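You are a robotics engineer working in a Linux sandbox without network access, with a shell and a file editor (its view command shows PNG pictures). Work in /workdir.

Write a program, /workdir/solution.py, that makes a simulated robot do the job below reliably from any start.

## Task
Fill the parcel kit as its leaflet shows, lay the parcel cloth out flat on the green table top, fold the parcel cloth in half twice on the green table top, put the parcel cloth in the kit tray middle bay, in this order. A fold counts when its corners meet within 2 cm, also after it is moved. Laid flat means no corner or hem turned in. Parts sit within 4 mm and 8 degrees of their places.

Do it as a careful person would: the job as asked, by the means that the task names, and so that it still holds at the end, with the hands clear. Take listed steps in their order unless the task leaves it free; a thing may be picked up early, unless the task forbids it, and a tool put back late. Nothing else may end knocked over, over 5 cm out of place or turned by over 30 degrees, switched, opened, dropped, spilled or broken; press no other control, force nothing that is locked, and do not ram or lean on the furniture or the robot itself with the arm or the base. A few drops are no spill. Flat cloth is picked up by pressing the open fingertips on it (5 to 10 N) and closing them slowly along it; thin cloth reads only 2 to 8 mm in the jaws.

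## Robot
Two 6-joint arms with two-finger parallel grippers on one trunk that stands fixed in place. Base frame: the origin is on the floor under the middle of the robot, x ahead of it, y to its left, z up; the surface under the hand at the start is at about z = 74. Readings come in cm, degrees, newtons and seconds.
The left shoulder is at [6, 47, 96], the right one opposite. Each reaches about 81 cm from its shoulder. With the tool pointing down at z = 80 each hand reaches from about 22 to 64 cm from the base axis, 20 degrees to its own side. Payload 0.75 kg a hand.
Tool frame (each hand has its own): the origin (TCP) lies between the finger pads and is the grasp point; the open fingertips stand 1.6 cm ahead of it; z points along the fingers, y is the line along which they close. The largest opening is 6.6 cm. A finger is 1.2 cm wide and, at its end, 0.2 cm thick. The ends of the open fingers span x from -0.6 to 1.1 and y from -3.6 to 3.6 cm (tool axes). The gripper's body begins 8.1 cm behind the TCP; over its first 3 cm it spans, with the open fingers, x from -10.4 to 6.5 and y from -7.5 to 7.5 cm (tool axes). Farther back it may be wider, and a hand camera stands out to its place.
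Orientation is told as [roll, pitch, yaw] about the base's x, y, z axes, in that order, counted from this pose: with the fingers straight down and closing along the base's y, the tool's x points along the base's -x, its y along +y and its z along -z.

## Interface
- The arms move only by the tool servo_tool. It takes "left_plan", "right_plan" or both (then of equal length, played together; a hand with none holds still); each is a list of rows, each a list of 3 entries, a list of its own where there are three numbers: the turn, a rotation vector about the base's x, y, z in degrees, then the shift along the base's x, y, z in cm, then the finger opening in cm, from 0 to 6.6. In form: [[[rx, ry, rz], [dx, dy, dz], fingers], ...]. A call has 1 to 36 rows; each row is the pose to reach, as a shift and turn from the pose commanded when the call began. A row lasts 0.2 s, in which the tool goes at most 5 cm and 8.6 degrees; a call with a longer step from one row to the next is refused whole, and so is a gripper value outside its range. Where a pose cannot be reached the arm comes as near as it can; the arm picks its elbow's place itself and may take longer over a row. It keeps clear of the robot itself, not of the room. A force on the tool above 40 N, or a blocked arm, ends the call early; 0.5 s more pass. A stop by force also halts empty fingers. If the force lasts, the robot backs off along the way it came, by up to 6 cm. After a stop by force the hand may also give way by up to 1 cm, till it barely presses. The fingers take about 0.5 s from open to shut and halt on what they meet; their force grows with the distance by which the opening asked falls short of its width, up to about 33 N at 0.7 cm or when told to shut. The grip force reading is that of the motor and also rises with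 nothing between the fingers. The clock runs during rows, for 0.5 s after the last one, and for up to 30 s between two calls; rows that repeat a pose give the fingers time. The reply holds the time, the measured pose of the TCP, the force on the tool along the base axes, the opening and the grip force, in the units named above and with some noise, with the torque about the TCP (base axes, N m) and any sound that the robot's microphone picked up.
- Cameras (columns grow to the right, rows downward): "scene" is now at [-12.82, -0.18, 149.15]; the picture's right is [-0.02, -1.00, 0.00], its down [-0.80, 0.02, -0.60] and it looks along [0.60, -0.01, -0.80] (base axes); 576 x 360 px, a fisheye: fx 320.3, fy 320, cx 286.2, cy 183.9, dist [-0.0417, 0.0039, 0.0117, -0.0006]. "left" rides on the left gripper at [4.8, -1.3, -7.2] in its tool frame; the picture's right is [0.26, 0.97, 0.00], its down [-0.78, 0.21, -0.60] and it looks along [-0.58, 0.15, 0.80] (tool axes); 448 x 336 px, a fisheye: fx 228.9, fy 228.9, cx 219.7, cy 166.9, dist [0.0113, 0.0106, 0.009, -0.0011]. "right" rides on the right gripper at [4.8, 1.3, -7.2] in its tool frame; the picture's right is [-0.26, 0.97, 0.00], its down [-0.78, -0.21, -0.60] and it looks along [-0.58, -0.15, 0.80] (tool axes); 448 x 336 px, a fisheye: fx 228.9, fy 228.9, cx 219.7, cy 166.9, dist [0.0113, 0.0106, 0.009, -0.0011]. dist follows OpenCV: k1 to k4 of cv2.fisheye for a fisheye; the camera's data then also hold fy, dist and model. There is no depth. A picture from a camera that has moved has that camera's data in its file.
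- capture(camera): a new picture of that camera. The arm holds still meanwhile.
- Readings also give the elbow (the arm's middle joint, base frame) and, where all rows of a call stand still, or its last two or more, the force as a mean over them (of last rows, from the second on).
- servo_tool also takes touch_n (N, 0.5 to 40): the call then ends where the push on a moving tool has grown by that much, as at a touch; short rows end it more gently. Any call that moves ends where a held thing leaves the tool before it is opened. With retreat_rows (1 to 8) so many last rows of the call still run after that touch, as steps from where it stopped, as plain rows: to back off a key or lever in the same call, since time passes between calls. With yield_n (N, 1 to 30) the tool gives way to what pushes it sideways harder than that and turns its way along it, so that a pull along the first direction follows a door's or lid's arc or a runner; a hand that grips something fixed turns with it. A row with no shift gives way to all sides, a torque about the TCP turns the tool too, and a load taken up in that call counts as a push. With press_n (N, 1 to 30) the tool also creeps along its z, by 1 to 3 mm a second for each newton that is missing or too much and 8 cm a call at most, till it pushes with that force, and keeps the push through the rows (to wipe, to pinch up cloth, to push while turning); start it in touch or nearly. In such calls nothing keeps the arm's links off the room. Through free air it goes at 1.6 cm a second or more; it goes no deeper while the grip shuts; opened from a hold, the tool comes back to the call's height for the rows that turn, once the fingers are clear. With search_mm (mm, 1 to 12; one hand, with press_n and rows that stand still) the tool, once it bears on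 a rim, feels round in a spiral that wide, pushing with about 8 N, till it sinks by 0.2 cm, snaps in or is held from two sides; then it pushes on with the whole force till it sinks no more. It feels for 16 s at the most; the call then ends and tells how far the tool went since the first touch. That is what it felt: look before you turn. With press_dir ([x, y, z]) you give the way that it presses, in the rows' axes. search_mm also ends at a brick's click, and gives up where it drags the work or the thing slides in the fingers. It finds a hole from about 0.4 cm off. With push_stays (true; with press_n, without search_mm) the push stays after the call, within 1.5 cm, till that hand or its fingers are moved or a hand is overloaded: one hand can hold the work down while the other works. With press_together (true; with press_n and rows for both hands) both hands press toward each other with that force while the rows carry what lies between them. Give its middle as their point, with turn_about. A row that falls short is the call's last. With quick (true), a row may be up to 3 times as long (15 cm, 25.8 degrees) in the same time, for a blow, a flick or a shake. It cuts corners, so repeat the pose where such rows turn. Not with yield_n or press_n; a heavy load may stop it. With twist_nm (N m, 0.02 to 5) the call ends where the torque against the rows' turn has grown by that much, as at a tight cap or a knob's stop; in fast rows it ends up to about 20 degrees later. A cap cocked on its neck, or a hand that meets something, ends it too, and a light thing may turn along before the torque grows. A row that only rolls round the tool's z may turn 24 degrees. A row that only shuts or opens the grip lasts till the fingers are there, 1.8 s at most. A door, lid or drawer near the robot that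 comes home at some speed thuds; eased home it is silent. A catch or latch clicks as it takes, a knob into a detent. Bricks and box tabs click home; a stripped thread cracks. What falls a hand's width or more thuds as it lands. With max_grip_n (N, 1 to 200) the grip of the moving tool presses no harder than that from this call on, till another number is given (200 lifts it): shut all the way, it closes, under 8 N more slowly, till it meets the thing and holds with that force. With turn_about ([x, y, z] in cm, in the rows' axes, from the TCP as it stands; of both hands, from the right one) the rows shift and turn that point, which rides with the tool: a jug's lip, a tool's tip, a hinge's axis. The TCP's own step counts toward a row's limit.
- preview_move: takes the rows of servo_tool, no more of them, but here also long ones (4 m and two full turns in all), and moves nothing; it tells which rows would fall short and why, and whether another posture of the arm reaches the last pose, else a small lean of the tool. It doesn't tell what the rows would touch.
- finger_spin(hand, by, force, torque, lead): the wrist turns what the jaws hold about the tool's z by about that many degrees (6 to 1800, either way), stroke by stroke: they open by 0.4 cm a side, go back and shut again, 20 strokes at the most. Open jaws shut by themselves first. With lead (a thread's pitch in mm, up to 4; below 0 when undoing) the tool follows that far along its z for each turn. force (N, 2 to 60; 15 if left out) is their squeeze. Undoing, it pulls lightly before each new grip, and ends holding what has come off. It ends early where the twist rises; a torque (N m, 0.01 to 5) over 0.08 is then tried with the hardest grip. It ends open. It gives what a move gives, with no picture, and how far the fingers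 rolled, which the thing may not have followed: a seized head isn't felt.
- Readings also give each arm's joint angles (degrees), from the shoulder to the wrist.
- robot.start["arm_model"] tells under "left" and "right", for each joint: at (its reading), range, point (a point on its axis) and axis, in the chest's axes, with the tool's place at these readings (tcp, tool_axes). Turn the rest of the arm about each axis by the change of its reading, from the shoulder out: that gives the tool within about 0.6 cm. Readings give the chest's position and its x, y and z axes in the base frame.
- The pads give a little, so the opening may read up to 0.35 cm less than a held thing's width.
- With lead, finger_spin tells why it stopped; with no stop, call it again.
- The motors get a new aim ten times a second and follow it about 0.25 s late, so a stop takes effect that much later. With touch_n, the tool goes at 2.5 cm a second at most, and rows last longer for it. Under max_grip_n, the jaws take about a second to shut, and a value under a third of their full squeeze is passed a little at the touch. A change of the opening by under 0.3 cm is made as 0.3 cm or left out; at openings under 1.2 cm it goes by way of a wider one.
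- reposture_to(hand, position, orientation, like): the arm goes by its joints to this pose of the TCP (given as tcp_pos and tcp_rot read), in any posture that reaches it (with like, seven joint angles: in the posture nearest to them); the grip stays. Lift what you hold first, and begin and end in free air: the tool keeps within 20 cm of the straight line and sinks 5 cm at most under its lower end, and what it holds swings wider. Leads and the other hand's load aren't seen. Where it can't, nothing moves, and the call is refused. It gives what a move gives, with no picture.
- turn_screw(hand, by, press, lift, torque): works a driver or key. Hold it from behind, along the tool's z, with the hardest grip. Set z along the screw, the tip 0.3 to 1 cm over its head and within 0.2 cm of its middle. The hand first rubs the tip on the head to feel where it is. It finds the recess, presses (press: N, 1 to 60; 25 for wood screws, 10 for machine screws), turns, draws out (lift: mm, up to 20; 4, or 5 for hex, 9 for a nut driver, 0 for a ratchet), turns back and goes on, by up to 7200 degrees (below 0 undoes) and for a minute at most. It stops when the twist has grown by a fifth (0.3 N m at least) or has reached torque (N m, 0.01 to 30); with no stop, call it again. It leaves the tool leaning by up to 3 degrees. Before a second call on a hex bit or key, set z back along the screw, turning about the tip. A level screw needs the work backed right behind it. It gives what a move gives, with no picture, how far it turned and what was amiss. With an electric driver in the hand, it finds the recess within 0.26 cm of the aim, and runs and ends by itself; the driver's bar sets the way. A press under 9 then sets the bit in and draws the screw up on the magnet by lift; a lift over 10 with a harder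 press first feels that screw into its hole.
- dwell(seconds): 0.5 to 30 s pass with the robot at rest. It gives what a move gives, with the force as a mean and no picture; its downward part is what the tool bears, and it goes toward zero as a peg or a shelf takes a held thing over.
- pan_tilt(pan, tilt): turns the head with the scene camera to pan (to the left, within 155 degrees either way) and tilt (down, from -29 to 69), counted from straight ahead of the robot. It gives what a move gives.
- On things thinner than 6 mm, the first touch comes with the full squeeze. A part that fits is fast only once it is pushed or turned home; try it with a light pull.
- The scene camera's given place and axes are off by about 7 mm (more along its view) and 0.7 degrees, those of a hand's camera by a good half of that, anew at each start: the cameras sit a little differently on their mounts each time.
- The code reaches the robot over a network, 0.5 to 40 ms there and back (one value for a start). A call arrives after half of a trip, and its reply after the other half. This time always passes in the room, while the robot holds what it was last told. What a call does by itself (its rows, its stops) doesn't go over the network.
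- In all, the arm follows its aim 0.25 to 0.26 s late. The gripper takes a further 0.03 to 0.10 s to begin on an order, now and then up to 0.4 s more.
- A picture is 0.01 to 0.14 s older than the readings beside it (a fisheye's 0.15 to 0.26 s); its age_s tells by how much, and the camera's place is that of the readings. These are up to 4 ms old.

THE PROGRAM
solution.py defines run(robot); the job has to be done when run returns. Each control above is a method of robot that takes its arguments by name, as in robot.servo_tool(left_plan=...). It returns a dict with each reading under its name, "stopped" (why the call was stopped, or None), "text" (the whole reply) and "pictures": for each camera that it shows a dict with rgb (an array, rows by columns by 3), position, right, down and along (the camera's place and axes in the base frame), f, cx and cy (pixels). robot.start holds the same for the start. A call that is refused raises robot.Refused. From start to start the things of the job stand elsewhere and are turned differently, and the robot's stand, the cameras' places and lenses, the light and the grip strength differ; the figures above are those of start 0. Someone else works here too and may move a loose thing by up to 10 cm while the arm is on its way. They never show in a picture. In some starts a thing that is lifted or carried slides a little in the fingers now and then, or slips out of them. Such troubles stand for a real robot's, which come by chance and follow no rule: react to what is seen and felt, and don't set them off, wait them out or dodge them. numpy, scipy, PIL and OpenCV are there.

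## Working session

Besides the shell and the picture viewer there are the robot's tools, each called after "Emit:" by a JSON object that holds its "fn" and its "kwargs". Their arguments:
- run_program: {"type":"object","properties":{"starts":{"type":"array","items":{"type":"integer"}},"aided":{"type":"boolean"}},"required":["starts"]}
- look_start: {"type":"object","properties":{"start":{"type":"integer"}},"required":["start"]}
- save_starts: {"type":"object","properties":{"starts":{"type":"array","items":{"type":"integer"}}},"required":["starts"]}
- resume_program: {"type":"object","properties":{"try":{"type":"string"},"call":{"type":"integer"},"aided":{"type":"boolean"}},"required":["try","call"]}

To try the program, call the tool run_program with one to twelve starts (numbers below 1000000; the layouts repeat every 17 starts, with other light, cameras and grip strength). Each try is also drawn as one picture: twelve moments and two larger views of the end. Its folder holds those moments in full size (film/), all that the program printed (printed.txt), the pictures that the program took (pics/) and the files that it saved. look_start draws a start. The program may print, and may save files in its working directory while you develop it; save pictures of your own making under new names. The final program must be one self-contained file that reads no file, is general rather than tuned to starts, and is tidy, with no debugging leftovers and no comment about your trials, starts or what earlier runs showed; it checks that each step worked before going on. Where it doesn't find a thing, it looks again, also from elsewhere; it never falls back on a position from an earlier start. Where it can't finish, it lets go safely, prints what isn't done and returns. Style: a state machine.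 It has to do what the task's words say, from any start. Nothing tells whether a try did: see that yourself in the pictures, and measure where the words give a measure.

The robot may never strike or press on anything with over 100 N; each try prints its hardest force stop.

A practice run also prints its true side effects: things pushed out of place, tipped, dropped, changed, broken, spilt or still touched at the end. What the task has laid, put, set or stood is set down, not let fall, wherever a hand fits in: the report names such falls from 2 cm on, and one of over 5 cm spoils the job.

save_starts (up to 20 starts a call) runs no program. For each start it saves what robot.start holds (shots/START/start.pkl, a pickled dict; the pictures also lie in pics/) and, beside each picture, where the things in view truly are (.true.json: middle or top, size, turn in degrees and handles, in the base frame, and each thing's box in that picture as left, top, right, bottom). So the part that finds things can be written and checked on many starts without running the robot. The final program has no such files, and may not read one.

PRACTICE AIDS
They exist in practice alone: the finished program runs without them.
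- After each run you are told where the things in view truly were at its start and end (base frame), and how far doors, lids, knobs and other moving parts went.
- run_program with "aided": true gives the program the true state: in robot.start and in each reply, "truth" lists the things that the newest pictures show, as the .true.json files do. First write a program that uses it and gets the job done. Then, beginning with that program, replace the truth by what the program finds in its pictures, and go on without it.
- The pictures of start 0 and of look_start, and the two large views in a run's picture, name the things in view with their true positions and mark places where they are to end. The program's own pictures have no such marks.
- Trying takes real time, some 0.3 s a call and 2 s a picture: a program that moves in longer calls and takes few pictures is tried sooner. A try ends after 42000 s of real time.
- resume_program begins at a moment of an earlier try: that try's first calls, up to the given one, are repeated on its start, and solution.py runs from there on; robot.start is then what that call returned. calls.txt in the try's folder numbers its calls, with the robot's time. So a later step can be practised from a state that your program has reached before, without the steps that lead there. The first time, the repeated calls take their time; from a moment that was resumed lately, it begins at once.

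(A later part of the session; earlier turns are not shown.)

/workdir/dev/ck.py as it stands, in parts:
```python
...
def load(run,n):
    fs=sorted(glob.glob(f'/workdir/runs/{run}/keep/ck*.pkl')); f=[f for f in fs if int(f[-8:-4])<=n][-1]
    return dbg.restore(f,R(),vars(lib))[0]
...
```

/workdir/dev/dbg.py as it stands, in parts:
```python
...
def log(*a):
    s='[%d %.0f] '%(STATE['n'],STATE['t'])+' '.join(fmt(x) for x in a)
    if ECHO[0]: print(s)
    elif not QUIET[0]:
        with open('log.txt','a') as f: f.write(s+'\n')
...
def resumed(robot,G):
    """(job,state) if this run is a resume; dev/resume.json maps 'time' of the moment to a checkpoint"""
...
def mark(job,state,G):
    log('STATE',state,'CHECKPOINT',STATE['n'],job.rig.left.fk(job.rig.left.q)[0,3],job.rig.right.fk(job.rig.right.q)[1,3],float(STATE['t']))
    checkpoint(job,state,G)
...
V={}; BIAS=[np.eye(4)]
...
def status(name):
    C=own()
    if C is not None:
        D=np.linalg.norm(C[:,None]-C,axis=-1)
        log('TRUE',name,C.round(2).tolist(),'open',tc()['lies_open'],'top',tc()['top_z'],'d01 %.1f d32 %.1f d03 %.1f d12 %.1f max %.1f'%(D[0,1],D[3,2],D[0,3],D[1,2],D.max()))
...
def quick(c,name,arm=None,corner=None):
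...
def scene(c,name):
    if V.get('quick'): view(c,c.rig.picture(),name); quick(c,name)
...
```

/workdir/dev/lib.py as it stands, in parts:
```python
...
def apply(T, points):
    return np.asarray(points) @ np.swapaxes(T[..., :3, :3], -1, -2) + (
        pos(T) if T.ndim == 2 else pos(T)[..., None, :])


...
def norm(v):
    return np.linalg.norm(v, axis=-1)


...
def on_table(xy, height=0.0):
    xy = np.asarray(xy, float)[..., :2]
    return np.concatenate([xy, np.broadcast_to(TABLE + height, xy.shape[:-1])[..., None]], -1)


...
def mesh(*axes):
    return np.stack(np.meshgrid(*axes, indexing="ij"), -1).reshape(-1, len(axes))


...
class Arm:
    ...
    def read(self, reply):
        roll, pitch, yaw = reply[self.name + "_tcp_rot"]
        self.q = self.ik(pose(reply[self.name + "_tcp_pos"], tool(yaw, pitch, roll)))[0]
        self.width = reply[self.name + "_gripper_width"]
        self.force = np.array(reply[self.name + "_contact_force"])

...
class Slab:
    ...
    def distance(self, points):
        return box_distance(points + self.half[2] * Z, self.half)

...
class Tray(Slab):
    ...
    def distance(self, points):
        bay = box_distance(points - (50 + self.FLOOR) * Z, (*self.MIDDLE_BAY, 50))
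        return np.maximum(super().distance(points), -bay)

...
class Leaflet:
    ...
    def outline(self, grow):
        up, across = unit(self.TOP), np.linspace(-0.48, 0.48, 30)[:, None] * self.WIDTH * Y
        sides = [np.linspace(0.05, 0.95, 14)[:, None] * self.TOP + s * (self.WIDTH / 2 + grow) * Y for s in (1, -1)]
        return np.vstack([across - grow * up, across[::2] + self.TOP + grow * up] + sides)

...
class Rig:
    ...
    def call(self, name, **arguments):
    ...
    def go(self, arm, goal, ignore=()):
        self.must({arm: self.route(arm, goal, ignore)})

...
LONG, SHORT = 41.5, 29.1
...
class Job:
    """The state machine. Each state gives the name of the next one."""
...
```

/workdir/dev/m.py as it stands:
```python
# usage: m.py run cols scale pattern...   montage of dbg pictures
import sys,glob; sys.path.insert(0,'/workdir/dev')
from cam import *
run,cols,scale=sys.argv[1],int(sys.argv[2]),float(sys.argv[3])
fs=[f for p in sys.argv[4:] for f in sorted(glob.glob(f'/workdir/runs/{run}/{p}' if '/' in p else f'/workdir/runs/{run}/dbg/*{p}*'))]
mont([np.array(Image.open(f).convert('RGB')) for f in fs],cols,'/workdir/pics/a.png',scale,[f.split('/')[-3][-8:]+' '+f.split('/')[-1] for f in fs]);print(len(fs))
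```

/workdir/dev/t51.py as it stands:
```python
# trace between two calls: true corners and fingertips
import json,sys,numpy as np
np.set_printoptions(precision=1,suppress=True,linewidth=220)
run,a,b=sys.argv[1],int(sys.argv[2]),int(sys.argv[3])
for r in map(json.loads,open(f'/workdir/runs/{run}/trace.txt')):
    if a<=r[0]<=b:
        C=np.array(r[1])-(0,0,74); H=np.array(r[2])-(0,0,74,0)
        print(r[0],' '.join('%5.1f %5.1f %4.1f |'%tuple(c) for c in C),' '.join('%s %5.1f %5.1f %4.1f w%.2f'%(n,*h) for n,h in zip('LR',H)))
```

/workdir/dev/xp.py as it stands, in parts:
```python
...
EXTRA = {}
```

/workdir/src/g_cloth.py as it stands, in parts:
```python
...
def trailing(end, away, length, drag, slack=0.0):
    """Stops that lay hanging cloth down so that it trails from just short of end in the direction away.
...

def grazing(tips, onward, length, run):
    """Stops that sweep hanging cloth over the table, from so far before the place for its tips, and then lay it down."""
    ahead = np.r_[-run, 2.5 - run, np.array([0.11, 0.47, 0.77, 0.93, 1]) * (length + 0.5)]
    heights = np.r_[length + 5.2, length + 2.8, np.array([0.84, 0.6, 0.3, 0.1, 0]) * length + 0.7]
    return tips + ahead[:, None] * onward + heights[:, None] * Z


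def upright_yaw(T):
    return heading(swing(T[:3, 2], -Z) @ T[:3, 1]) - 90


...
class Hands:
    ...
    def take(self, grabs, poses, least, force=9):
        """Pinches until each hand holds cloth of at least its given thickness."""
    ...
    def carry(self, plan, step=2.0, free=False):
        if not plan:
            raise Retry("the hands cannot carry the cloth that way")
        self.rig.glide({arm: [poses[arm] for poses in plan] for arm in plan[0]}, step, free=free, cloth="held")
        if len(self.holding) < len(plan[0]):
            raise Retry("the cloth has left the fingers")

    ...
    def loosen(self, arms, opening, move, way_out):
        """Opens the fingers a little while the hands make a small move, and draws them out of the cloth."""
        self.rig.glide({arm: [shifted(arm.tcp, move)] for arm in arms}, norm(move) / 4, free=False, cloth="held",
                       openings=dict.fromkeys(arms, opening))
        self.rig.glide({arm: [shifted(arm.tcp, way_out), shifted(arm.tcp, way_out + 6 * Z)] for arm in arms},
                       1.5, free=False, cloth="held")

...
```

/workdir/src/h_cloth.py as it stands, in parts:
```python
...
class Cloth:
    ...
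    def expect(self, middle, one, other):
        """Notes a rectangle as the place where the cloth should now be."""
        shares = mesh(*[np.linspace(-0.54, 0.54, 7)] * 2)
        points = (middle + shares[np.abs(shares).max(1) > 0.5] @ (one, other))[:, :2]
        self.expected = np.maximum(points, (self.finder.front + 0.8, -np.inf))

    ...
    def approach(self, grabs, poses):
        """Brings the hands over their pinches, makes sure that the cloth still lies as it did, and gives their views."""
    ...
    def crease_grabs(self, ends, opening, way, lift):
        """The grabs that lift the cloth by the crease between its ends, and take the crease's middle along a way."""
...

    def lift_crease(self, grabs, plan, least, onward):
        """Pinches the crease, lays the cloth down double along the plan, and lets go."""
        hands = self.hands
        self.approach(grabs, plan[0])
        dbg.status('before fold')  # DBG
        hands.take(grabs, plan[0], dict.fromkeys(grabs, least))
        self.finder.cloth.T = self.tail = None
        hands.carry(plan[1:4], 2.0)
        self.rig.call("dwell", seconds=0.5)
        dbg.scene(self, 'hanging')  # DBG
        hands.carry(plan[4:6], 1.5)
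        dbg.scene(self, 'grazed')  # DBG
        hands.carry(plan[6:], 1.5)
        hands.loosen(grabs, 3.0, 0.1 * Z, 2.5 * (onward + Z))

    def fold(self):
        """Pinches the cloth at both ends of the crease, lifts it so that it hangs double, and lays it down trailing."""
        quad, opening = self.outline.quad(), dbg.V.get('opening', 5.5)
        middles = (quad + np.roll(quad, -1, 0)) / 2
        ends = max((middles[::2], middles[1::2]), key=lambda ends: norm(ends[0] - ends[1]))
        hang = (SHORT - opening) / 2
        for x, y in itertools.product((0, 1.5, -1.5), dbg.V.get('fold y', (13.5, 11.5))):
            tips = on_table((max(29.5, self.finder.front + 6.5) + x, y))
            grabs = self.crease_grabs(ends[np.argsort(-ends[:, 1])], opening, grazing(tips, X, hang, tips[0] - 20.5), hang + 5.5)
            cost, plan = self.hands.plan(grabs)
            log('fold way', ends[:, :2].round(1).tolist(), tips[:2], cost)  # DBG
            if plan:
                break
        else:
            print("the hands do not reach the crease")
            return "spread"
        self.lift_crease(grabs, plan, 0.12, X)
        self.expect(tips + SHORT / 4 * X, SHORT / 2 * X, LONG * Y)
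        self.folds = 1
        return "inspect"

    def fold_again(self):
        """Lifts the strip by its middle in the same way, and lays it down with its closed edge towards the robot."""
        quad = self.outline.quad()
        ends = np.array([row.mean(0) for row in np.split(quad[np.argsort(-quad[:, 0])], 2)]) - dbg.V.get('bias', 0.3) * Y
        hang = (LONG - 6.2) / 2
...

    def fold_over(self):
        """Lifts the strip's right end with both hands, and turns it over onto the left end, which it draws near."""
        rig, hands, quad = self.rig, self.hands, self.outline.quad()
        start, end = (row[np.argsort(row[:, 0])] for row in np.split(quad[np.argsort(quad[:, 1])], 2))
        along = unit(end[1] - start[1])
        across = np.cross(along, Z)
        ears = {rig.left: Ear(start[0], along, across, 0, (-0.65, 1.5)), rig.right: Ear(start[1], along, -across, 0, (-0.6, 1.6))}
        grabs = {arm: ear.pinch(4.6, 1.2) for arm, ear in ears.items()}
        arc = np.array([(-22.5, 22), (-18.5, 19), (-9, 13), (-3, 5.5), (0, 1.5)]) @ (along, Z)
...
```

```bash
cd /workdir; cp -r src src_022; python3 - <<'E'
import re
p='src/h_cloth.py'; s=open(p).read()
a=s.index('    def lift_crease(self'); b=s.index('    def fold_over(self):')
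s=s[:a]+'''    def lift_crease(self, grabs, plan, least, onward):
        """Pinches the crease, lays the cloth down double along the plan, and lets go."""
        hands = self.hands
        self.approach(grabs, plan[0])
        dbg.status('before fold')  # DBG
        hands.take(grabs, plan[0], dict.fromkeys(grabs, least))
        dbg.quick(self, 'taken', self.rig.right if self.folds else None)  # DBG
        self.finder.cloth.T = self.tail = None
        hands.carry(plan[1:4], 2.0)
        self.rig.call("dwell", seconds=0.5)
        dbg.scene(self, 'hanging')  # DBG
        hands.carry(plan[4:6], 1.5)
        dbg.scene(self, 'grazed')  # DBG
        hands.carry(plan[6:10], 1.5)
        dbg.quick(self, 'low')  # DBG
        for poses in plan[10:]:
            hands.carry([poses], dbg.V.get('drag step', 1.5))
            dbg.quick(self, 'dragged')  # DBG
        dbg.scene(self, 'landed')  # DBG
        hands.loosen(grabs, 3.0, 1.3 * onward + 0.1 * Z, 2.5 * (onward + Z))
        dbg.quick(self, 'released')  # DBG

    def fold(self):
        """Pinches the cloth at both ends of the crease, lifts it so that it hangs double, and lays it down trailing."""
        quad = self.outline.quad()
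        middles = (quad + np.roll(quad, -1, 0)) / 2
        ends = max((middles[::2], middles[1::2]), key=lambda ends: norm(ends[0] - ends[1]))
        hang = SHORT / 2 - 1.5
        for drag, y in itertools.product(dbg.V.get('drag 1', (6, 3, 0)), max(5, self.wall + 24) + np.array([0, -1.5])):
            tips = on_table((max(28, self.finder.front + 5), y))
            grabs = self.crease_grabs(ends[np.argsort(-ends[:, 1])], 4.5, grazing(tips, X, hang, tips[0] - 20.5, drag), hang + 5.5)
            cost, plan = self.hands.plan(grabs)
            log('fold way', ends[:, :2].round(1).tolist(), tips[:2], drag, cost)  # DBG
            if plan:
                break
        else:
            print("the hands do not reach the crease")
            return "spread"
        self.lift_crease(grabs, plan, 0.12, X)
        self.expect(tips + (SHORT / 4 + drag) * X, SHORT / 2 * X, LONG * Y)
        self.folds = 1
        return "inspect"

    def fold_again(self):
        """Lifts the strip by its middle in the same way, and lays it down with its closed edge towards the robot."""
        quad = self.outline.quad()
        ends = np.array([row.mean(0) for row in np.split(quad[np.argsort(-quad[:, 0])], 2)]) - dbg.V.get('bias', 0.0) * Y
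        hang = LONG / 2 - 1.5
        for x, y in itertools.product((54, 51, 48, 45), (-3, -7, 1)):
            tips = on_table((x, y))
            if y < self.wall + 12 or self.finder.leaflet.distance(tips + mesh((0, 7), (-8, 0, 8), [2])).min() < 0.5:
                continue
            drag = x - hang - dbg.V.get('end x', 25.5)
            grabs = self.crease_grabs(ends, dbg.V.get('opening', 4.5), grazing(tips, -X, hang, 7, drag), hang + 5.5)
            cost, plan = self.hands.plan(grabs)
            log('fold again way', ends[:, :2].round(1).tolist(), tips[:2], drag, cost, plan and list(plan[0].values()), plan and list(plan[-1].values()))  # DBG
            if plan:
                break
        else:
            return self.fold_over()
        self.lift_crease(grabs, plan, 0.12, -X)
        self.expect(tips - (LONG / 4 + drag) * X, LONG / 2 * X, SHORT / 2 * Y)
        self.folds, self.closed = 2, -X
        return "inspect"

'''+s[b:]
open(p,'w').write(s)
p='src/g_cloth.py'; s=open(p).read()
a=s.index('def grazing('); b=s.index('def upright_yaw')
s=s[:a]+'''def grazing(tips, onward, length, run, drag):
    """Stops that sweep hanging cloth over the table, from so far before the place for its tips, lay it down and drag it taut."""
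    ahead = np.r_[-run, 2.5 - run, np.array([0.11, 0.47, 0.77, 0.93, 1]) * (length + 0.5), length + np.linspace(0.5, drag + 0.6, 4)[1:]]
    heights = np.r_[length + 4.2, length + 1.8, np.array([0.84, 0.6, 0.3, 0.1, 0, 0, 0, 0]) * length + 0.9]
    return tips + ahead[:, None] * onward + heights[:, None] * Z


'''+s[b:]
open(p,'w').write(s)
E
cat > dev/e12.py <<'E'
# ---- dev: fold experiments from a checkpoint; variants are popped from dev/queue.json
import os, time, traceback, json
def run(robot):
    T0 = time.time()
    job, state = dbg.resumed(robot, globals())
    q = json.load(open('/workdir/dev/queue.json')); V = q.pop(0); json.dump(q, open('/workdir/dev/queue.json', 'w'))
    dbg.V.update({'quick': 1, 'keep': 1, 'go on': 1, 'trace': 1} | V); log('XP VARIANT', V)
    c = job.cloth
    for k, v in V.get('set', {}).items(): setattr(c, k, v)
    states = Job.STATES | {'fold over': lambda job: job.cloth.fold_over() if V.get('kind') == 'A' else job.cloth.fold_again()}
    if os.path.exists('/workdir/dev/extra.py'): exec(open('/workdir/dev/extra.py').read(), globals()); states |= EXTRA
    state, todo = V.get('state', state), list(V.get('then', []))
    try:
        while state not in V.get('stop', ['stow']) + ['done', 'spread']:
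            dbg.mark(job, state, globals()); n = states[state](job); log('did', state, 'min', (time.time() - T0) / 60)
            state = todo.pop(0) if todo else n
    except Exception as e:
        log('EXCEPTION', traceback.format_exc()); print(traceback.format_exc()[-600:])
    dbg.mark(job, state, globals()); dbg.status('end')
    for l in open('log.txt'):
        if ' XP ' in l or 'lifted' in l: print(l.split(' mean ')[0][:150].rstrip())
E
echo 022_start92 > dev/resume.txt; echo '[{}]' > dev/queue.json; rm -f dev/extra.py; python3 dev/build.py dev/e12.py; cat dev/ck.py dev/t49.py | head -70
```

```text
# load a checkpoint offline: job=load('009_start15',36)
import sys,pickle,json,glob,time; sys.path.insert(0,'/workdir/dev')
import dbg; dbg.QUIET[0]=True
import lib; from lib import *
from PIL import Image
from cam import mont
class R:
    class Refused(Exception): pass
def load(run,n):
    fs=sorted(glob.glob(f'/workdir/runs/{run}/keep/ck*.pkl')); f=[f for f in fs if int(f[-8:-4])<=n][-1]
    return dbg.restore(f,R(),vars(lib))[0]
def shot(job,run,name):
    """the program's picture pics/NAME as a view"""
    p=json.load(open(f'/workdir/runs/{run}/pics/{name}.json')); p['rgb']=np.array(Image.open(f'/workdir/runs/{run}/pics/{name}.png').convert('RGB')); return p
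def view_at(run,n,width=6.6,job=None):
    d=f'/workdir/runs/{run}'; caps=[int(l.split()[0]) for l in open(d+'/calls.txt') if ' capture' in l]
    pics=[f.split('/')[-1][:-4] for f in sorted(glob.glob(d+'/pics/*.png')) if '/000_' not in f]
    job=job or load(run,n-1); name=pics[caps.index(n)]; p=shot(job,run,name)
    if 'scene' in name: return job,View(p,job.rig.calibration.scene if job.rig.calibration else camera_pose(p),job.rig.reference)
    a=getattr(job.rig,name[4:]); m0=job.rig.calibration.mounts[job.rig.arms.index(a)]
    st=pickle.load(open(f'/workdir/shots/{int(run.split("start")[1])}/start.pkl','rb')); a0=Arm(a.name,st)
    off=pos(camera_pose(st['pictures'][a.name]))-pos(a0.fk(a0.q)@m0)
    a.q=a.ik(shifted(camera_pose(p),-off)@inv(m0))[0]
    v=View(p,a.tcp@a.mount,job.rig.reference); v.arm=a; v.hide_fingers(a.tcp,width); return job,v
# the new cloth states on the kinematic stand-in with a drawn cloth
exec(open('/workdir/dev/t22.py').read().split('for s in eval')[0])
for s in eval(sys.argv[1]):
    job=fake.make(G,s); R=job.rig.robot; c=job.cloth; print('==',s,'front',job.finder.front,'board %.1f wall %.1f leaflet end'%(c.board,c.wall),apply(job.finder.leaflet.T,[[0,-21,0]])[0,:2],flush=True)
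    c.hands.stretch=lambda p:36.8
    f=job.finder.front; least=f+(1.3 if f<20 else 2.5); near=np.clip(c.board-SHORT-4.4,least,max(23,least))
    if 'heap' in sys.argv:
        t=next(t for t in R.truth if t['name']=='parcel cloth'); P=np.array(t['corners']+t['own_corners'])[:,:2]; R.poly=cv2.convexHull(np.float32(P))[:,0]
        step(job,'inspect'); print(step(job,'draw out'),got('draw way',lambda a:(a[1],a[3])),got('dragged',lambda a:[round(b[2]) for b in a[1]])); L.clear()
        if c.bared is not None:
            a,b=c.bared; R.poly=np.array([a+(-2,2,0),b+(-2,-2,0),b+(20,0,0),b+(27,10,0),a+(17,-6,0)]); step(job,'inspect'); print(step(job,'spread'),got('lay',lambda a:(a[1:8],tilts(a[8])))); L.clear()
    for kind in [k for k in 'AB' if k in sys.argv]:
        dbg.V.clear(); dbg.V.update({'fold y':max(5,c.wall+24)+np.array([0,-1.5]),'hold':-5} if kind=='B' else {}); c.folds=c.slides=0; c.rounds=1
        Rz=turn(2,float(s%5-2)*1.5); R.poly=rect(on_table((near+SHORT/2,9.3)),Rz@X*SHORT,Rz@Y*LONG); c.expect(R.poly.mean(0),X*SHORT,Y*LONG); c.tail=X; c.pinched=R.poly; c.spans=[36]
        c.smoothed=True; step(job,'inspect'); print(' ',kind,step(job,'fold'),got('fold way',lambda a:(a[2],a[3])),end=' '); t=[a[2] for a in L if a[0]=='fold way'][-1]; L.clear()
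        R.poly=rect(on_table(t)+(SHORT/4-.4)*X,15*X,42.3*Y); step(job,'inspect')
        if kind=='B': c.fold_over,keep=(lambda:'no'),c.fold_over; job.STATES['again']=lambda j:c.fold_again(); print(step(job,'again'),got('fold again way',lambda a:(a[2],a[3],tilts(a[4])))); c.fold_over=keep
        else: print(step(job,'fold over'),got('fold over way',lambda a:(a[2],a[3],tilts(a[4]))))
        L.clear()
        if c.folds!=2: continue
        R.poly=rect(on_table(c.expected.mean(0)),15.6*np.cross(Z,c.closed),21*c.closed); step(job,'inspect')
        print('   ',step(job,'stow')[:12],step(job,'slide'),got('slide way',lambda a:(a[1],a[4],a[6],np.int32(a[5]).tolist())),got('dragged',lambda a:round(a[1][0][2])),end=' '); L.clear()
        if not c.slides: print(); continue
        R.poly=rect(on_table(c.expected.mean(0)),15.6*np.cross(Z,c.closed),21*c.closed); step(job,'inspect')
        print(step(job,'stow'),got('packet',lambda a:a[1:]),got('stow way',lambda a:(a[2],tilts(a[3]))),step(job,'check')[:12]); L.clear()
```

```bash
cd /workdir/dev; cat > t52.py <<'E'
from ck import *
import sys
dbg.ECHO[0]=True
job=load(sys.argv[1],int(sys.argv[2])); c=job.cloth
c.lift_crease=lambda *a:None
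t=time.time(); c.fold(); print(time.time()-t)
m=on_table(c.expected.mean(0))
class O:
    def quad(s): return np.array([m+a*7.3*X+b*20.6*Y for a,b in ((1,1),(1,-1),(-1,-1),(-1,1))])
c.outline=O(); job.finder.cloth.T=None; c.fold_over=lambda:print('no'); c.fold_again(); print(time.time()-t, c.board,c.wall,apply(job.finder.leaflet.T,[[0,-21,0]]))
E
python3 t52.py 022_start92 149 2>&1 | cut -c1-420
```

```text
[149 379] fold way ((36.10 -12.00) (38.50 28.80)) [28.  5.] 6 1.54
0.25119733810424805
[149 379] fold again way ((48.60 5.00) (34.00 5.00)) [54. -3.] 9.25 11.42 (P(46.22 5.00 75.60|x 180.0|z 0.000 0.000 -1.000) P(36.52 5.00 75.94|x 180.0|z 0.588 0.000 -0.809)) (P(25.13 2.18 76.43|x -89.4|z -0.147 -0.147 -0.978) P(25.59 -8.14 76.30|x -96.0|z -0.416 0.416 -0.809))
0.5952398777008057 57.93349946481705 -22.524957866945194 [[57.93 16.05 74.  ]]
```

Emit:
{"fn": "resume_program", "kwargs": {"try": "022_start92", "call": 149, "aided": true}}

```text
start 92: the program ran to its end; ended at 486 s after 55 calls; force stops 0; side effects: pk gum1 on the floor; pk candle1 on the floor; picture: runs/023_start92/film.png
truly, at the start (base frame, cm): black foam block middle [29.1, 43.4, 76.0], turned -23.0 degrees; pink foam block middle [34.2, 25.1, 76.0], turned -90.0 degrees; thread reel middle [40.8, 12.4, 77.1], turned 98.0 degrees; gum bottle middle [24.6, -5.7, 77.9], turned -103.0 degrees; gum bottle middle [32.5, 9.8, 77.9], turned 120.0 degrees; thread reel middle [59.7, 11.6, 77.1], turned 127.0 degrees; candle middle [33.5, 19.4, 78.2], turned -105.0 degrees; wax stick middle [33.8, -7.0, 74.8], turned -110.0 degrees; parcel seal middle [28.1, -11.7, 78.2], turned -44.0 degrees; wax stick middle [26.3, 6.8, 74.8], turned -66.0 degrees; candle middle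 [37.6, -15.5, 78.2], turned -77.0 degrees; parcel cloth middle [48.6, -4.1, 75.6], its own corners [[37.7, 1.0, 74.1], [50.1, 1.9, 74.4], [61.8, -9.3, 74.1], [43.9, -18.6, 74.1]], 32% lying open; kit tray middle bay top [34.0, -38.0, 74.4], turned -90.0 degrees; kit tray middle [34.0, -38.0, 75.5], turned -90.0 degrees
truly, at the end (base frame, cm): black foam block middle [28.2, 72.0, 76.9], turned -79.0 degrees; pink foam block middle [18.5, 83.8, 81.4], turned 89.0 degrees; thread reel middle [27.5, 91.3, 80.2], turned 153.0 degrees; gum bottle middle [29.0, -86.6, 75.6], turned 162.0 degrees; thread reel middle [24.7, 85.5, 81.9], turned 153.0 degrees; wax stick middle [28.0, 82.7, 79.6], turned 148.0 degrees; parcel seal middle [33.2, -91.9, 75.2], turned 91.0 degrees; wax stick middle [23.2, 82.0, 79.6], turned -90.0 degrees; parcel cloth middle [32.7, -3.5, 74.6], its own corners [[41.1, -10.7, 74.1], [43.8, -6.5, 74.1], [43.8, -10.8, 74.1], [41.8, -12.3, 74.2]], 27% lying open; green table top top [47.0, -5.0, 74.0], turned -90.0 degrees; kit tray middle bay top [34.0, -38.0, 74.4], turned -90.0 degrees; kit tray middle [34.0, -38.0, 75.5], turned -90.0 degrees
[149 379] XP VARIANT {}
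[157 406] lifted 0 ((left 4.50 0.24) (right 4.50 0.22))
[157 406] XP taken spread 49.6 (3d 49.6) rel ((-11.40 21.90 0.30) (14.00 19.50 0.10) (11.50 -22.00 0.10) (-14.10 -19.40 0.10))
[160 412] XP hanging spread 42.2 (3d 42.2) rel ((1.40 21.00 4.50) (1.90 20.20 4.20) (-1.40 -21.00 4.00) (-1.90 -20.20 4.00))
[162 415] XP grazed spread 41.7 (3d 41.7) rel ((1.00 20.80 0.10) (1.70 20.10 0.10) (-1.00 -20.80 0.10) (-1.60 -20.10 0.10))
[163 418] XP low spread 42.1 (3d 42.1) rel ((-0.30 21.00 0.10) (0.70 20.60 0.10) (0.00 -21.20 0.10) (-0.50 -20.40 0.30))
[164 420] XP dragged spread 42.2 (3d 42.2) rel ((-0.30 21.00 0.10) (0.80 20.60 0.10) (-0.00 -21.20 0.10) (-0.50 -20.50 0.30))
[165 421] XP dragged spread 42.1 (3d 42.1) rel ((-0.40 21.00 0.10) (0.70 20.60 0.10) (0.10 -21.20 0.10) (-0.50 -20.40 0.30))
[166 423] XP dragged spread 42.2 (3d 42.2) rel ((-0.40 21.00 0.10) (0.70 20.60 0.10) (0.10 -21.20 0.10) (-0.40 -20.50 0.30))
[167 423] XP landed spread 42.2 (3d 42.2) rel ((-0.40 21.00 0.10) (0.70 20.60 0.10) (0.10 -21.20 0.10) (-0.40 -20.50 0.30))
[169 427] XP released spread 42.1 (3d 42.1) rel ((-0.40 21.00 0.10) (0.70 20.60 0.10) (0.10 -21.20 0.10) (-0.40 -20.40 0.30))
[185 453] lifted 0 ((left 4.50 0.24) (right 4.50 0.24))
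[186 453] XP taken spread 36.8 (3d 36.8) rel ((1.30 17.70 0.20) (2.20 17.50 0.10) (-1.20 -19.00 0.10) (-2.20 -16.30 0.20))
[189 461] XP hanging spread 6.1 (3d 7.0) rel ((-0.90 -0.20 6.20) (-1.10 3.00 4.80) (0.50 -0.30 5.70) (1.50 -2.50 8.20))
[191 464] XP grazed spread 6.4 (3d 6.4) rel ((-3.10 -1.00 0.10) (1.70 3.20 0.10) (1.30 -0.50 0.10) (0.00 -1.80 1.40))
[192 468] XP low spread 5.9 (3d 5.9) rel ((-1.70 -0.70 0.10) (1.20 3.50 0.10) (1.10 -0.80 0.10) (-0.70 -2.10 0.30))
[193 470] XP dragged spread 5.9 (3d 6.0) rel ((-1.60 -0.70 0.10) (1.10 3.60 0.10) (1.20 -0.70 0.10) (-0.60 -2.10 0.30))
[194 472] XP dragged spread 5.9 (3d 6.0) rel ((-1.60 -0.70 0.10) (1.10 3.60 0.10) (1.20 -0.70 0.10) (-0.60 -2.10 0.30))
[195 474] XP dragged spread 6.2 (3d 6.2) rel ((-1.60 -0.60 0.10) (1.30 3.60 0.10) (1.20 -0.70 0.10) (-0.90 -2.20 0.30))
[196 474] XP landed spread 6.2 (3d 6.2) rel ((-1.60 -0.60 0.10) (1.30 3.60 0.10) (1.20 -0.70 0.10) (-0.90 -2.20 0.30))
[199 478] XP released spread 6.1 (3d 6.1) rel ((-1.50 -0.60 0.10) (1.20 3.60 0.10) (1.20 -0.70 0.10) (-0.80 -2.20 0.20))
```

```bash
cd /workdir; grep -E "did|pressed|stroked|way" runs/023_start92/log.txt | cut -c1-250; python3 dev/t51.py 023_start92 183 187;python3 dev/m.py 023_start92 4 0.75 0172_v-left 0173_v-right 0178_v 0179_v 0186_taken 0189_hang 0191_graz 0196_land 020?_v-left 020?_v-right; ls runs/023_start92/dbg | tr '\n' ' '
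```

```text
[149 379] fold way ((36.10 -12.00) (38.50 28.80)) [28.  5.] 6 1.54
[155 388] pressed (([ 0.2  -0.08  0.15] [ 3.1 -2.2 12.7] 0.56 -4.15) ([-0.03  0.08 -0.04] [ 2.6  2.3 10. ] 0.05 -0.07))
[156 405] stroked (([ 0.06 -0.11  0.18] [ 0.3  0.1 16.2] 0.24) ([ 0.29 -0.33 -0.09] [1.2 0.9 9.6] 0.22))
[169 427] did fold min 8.34
[173 431] did inspect min 8.54
[173 431] fold again way ((49.90 5.40) (34.40 5.40)) [54. -3.] 9.25 9.09 (P(47.55 5.37 75.60|x -179.9|z 0.000 0.000 -1.000) P(37.08 5.36 75.94|x -179.9|z 0.530 0.001 -0.848)) (P(25.22 2.49 76.45|x -89.7|z -0.201 -0.054 -0.978) P(25.59 -8.59 76.30|x -
[181 444] pressed (([-0.11  0.12  0.23] [ 6.1 -6.8 16.1] 0.13 0.16) ([-0.12 -0.09  0.  ] [-2.6 -8.1  9. ] -0.26 -30.20))
[184 452] stroked (([ 0.18 -0.63  0.31] [ 3.1 -2.9  3.1] 0.26) ([ 0.24 -0.14  0.07] [ 0.3 -2.4  1.8] 0.24))
[199 478] did fold over min 16.95
[204 486] did inspect min 17.35
183  35.4  24.3  0.2 |  36.4  24.1  0.1 |  34.1 -13.7  0.1 |  33.1 -11.1  0.2 | L  47.4   4.9  0.4 w0.36 R  38.0   5.2  0.5 w0.34
184  35.4  24.3  0.2 |  36.4  24.1  0.1 |  34.1 -13.7  0.1 |  33.1 -11.1  0.2 | L  47.5   4.7  0.3 w0.26 R  38.0   5.2  0.5 w0.24
185  36.4  23.6  0.2 |  37.3  23.4  0.1 |  33.9 -13.1  0.1 |  32.9 -10.3  0.2 | L  47.8   3.9  3.3 w0.24 R  38.3   5.5  3.3 w0.24
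187  60.4 -10.5  6.2 |  60.2  -7.3  4.8 |  61.7 -10.6  5.6 |  61.8 -12.8  8.2 | L  61.7   1.4 25.2 w0.24 R  61.2  -7.7 25.0 w0.22
7
0151_v-left.jpg 0152_v-right.jpg 0160_hanging-scene.jpg 0162_grazed-scene.jpg 0167_landed-scene.jpg 0171_v-left.jpg 0172_v-right.jpg 0173_top.jpg 0173_v-scene.jpg 0177_v-left.jpg 0178_v-right.jpg 0186_taken-right.jpg 0189_hanging-scene.jpg 0191_grazed-scene.jpg 0196_landed-scene.jpg 0202_v-left.jpg 0203_v-right.jpg 0204_top.jpg 0204_v-scene.jpg 
```

```bash
cd /workdir && ls && wc src/*.py
```

```text
dev
pics
runs
shots
solution.py
src
src_014
src_015
src_016
src_016b
src_017
src_020
src_021
src_022
start0
   327   1807  13668 src/a_base.py
   565   3701  28974 src/b_vision.py
    58    299   2705 src/c_calib.py
   318   1826  16112 src/d_rig.py
   275   1836  15134 src/e_find.py
   132    904   7439 src/e_outline.py
   558   3614  30346 src/f_kit.py
   310   2076  16461 src/g_cloth.py
   572   3854  32154 src/h_cloth.py
   167    560   5844 src/z_job.py
  3282  20477 168837 total
## 29 Dec 01:45: 016 fold: hem between hands rolled back, leading finger in a loop dragged cloth. Building own offline cloth sim (dev/jit.py, dev/sim.py) to screen strategies.
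## 29 Dec 03:00 model: one layer crease-lift best (0.4-0.8); two layers crease-lift long order 3.4-8.5, short order 2.8-7 (1.1-2.4 with bias); flipped infeasible. Plan: kit robust, spread robust, fold 1 crease-lift, fold 2 variants on real runs.
## 29 Dec 03:15 ideas: undo on a stack slips at the wrong interface (only top layer flattens); undo on bare floor should work. Candidates: (a) edge grip by flex-and-flip (inner finger pins, outer abuts and rises), (b) tip-aiming with right chirality, ridge left, (c) crease-lift with bias. Run 017 = primitive study.
## 29 Dec 03:35 launching run 017 (dev/e8.py, starts 63-74)
## run 017 done: spreading failed in 8/12 (5 rounds); 68,69,71,72 folded
## 29 Dec 04:45 analysis of 017: stretch stopped early (absolute lag test); pair bonuses outweighed cleanliness -> diagonal traps; fetch ruins open cloth; narrow spans 'cannot carry'; tail tucks (trailing path slack at touchdown -> front-load drag).
Flipped abut fold 2: top layer's ear stands 2-3 cm and falls OUTWARD on release (aim short by ~3.5), bottom layer loops (loses 1-2 + 1.26). Lift the end where the BOTTOM layer protrudes (right end, tips near, usual face). Never print TEXT log lines.
## 29 Dec 04:50: sequential experiments from 017_start71 ck 241 (dev/e9.py, variants popped from dev/queue.json): flipped fold 2 (short aim, wipe), crease-lift fold 2 (1/2 hands), stow by abut pinch on the closed edge with heel at touchdown.
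018: flip w=4.6 (extra 1.0) + wipe -> 1.4 cm. stow end (w5.5) -> 6 cm
019: fold again 1.6 (3d 2.0); stow abut along diagonal w4.8: lower layers loop, 2.0 (3d 3.1); wipe in bay drags packet. Next: pinch ACROSS the diagonal
020: fold 1.6 (3d 1.7) w/ wipe 5.0; stow ACROSS diagonal (d3.8, w6.4): 3 layers stay within 1.3, bottom layer slipped out of the jaws while hanging.
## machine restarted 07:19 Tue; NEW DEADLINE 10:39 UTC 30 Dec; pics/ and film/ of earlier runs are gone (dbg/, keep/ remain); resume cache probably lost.
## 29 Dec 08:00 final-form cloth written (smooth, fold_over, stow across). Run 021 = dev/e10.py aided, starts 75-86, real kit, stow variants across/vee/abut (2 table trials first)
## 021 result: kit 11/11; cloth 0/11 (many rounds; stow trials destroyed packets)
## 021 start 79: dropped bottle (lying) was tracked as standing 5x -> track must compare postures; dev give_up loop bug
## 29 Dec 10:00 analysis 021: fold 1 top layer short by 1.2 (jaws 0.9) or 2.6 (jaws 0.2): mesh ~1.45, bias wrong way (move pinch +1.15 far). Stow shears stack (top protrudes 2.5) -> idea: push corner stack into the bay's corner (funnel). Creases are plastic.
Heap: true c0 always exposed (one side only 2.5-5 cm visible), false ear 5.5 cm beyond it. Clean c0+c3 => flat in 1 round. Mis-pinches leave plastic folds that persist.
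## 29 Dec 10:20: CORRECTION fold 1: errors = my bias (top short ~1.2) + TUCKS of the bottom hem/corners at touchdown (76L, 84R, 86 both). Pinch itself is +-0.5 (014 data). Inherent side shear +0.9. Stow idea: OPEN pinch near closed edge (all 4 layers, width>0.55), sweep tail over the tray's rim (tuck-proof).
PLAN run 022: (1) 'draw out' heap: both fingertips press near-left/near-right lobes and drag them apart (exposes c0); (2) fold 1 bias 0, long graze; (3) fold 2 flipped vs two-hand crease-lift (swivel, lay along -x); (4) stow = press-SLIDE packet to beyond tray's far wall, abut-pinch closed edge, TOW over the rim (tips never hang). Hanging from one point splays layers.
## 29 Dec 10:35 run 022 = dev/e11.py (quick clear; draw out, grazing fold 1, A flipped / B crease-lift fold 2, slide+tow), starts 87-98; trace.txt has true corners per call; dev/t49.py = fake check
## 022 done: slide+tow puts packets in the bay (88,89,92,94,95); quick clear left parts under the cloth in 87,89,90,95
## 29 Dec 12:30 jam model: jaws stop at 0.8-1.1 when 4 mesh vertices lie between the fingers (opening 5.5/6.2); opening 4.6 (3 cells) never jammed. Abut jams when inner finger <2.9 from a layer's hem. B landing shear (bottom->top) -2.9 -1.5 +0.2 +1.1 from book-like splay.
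```

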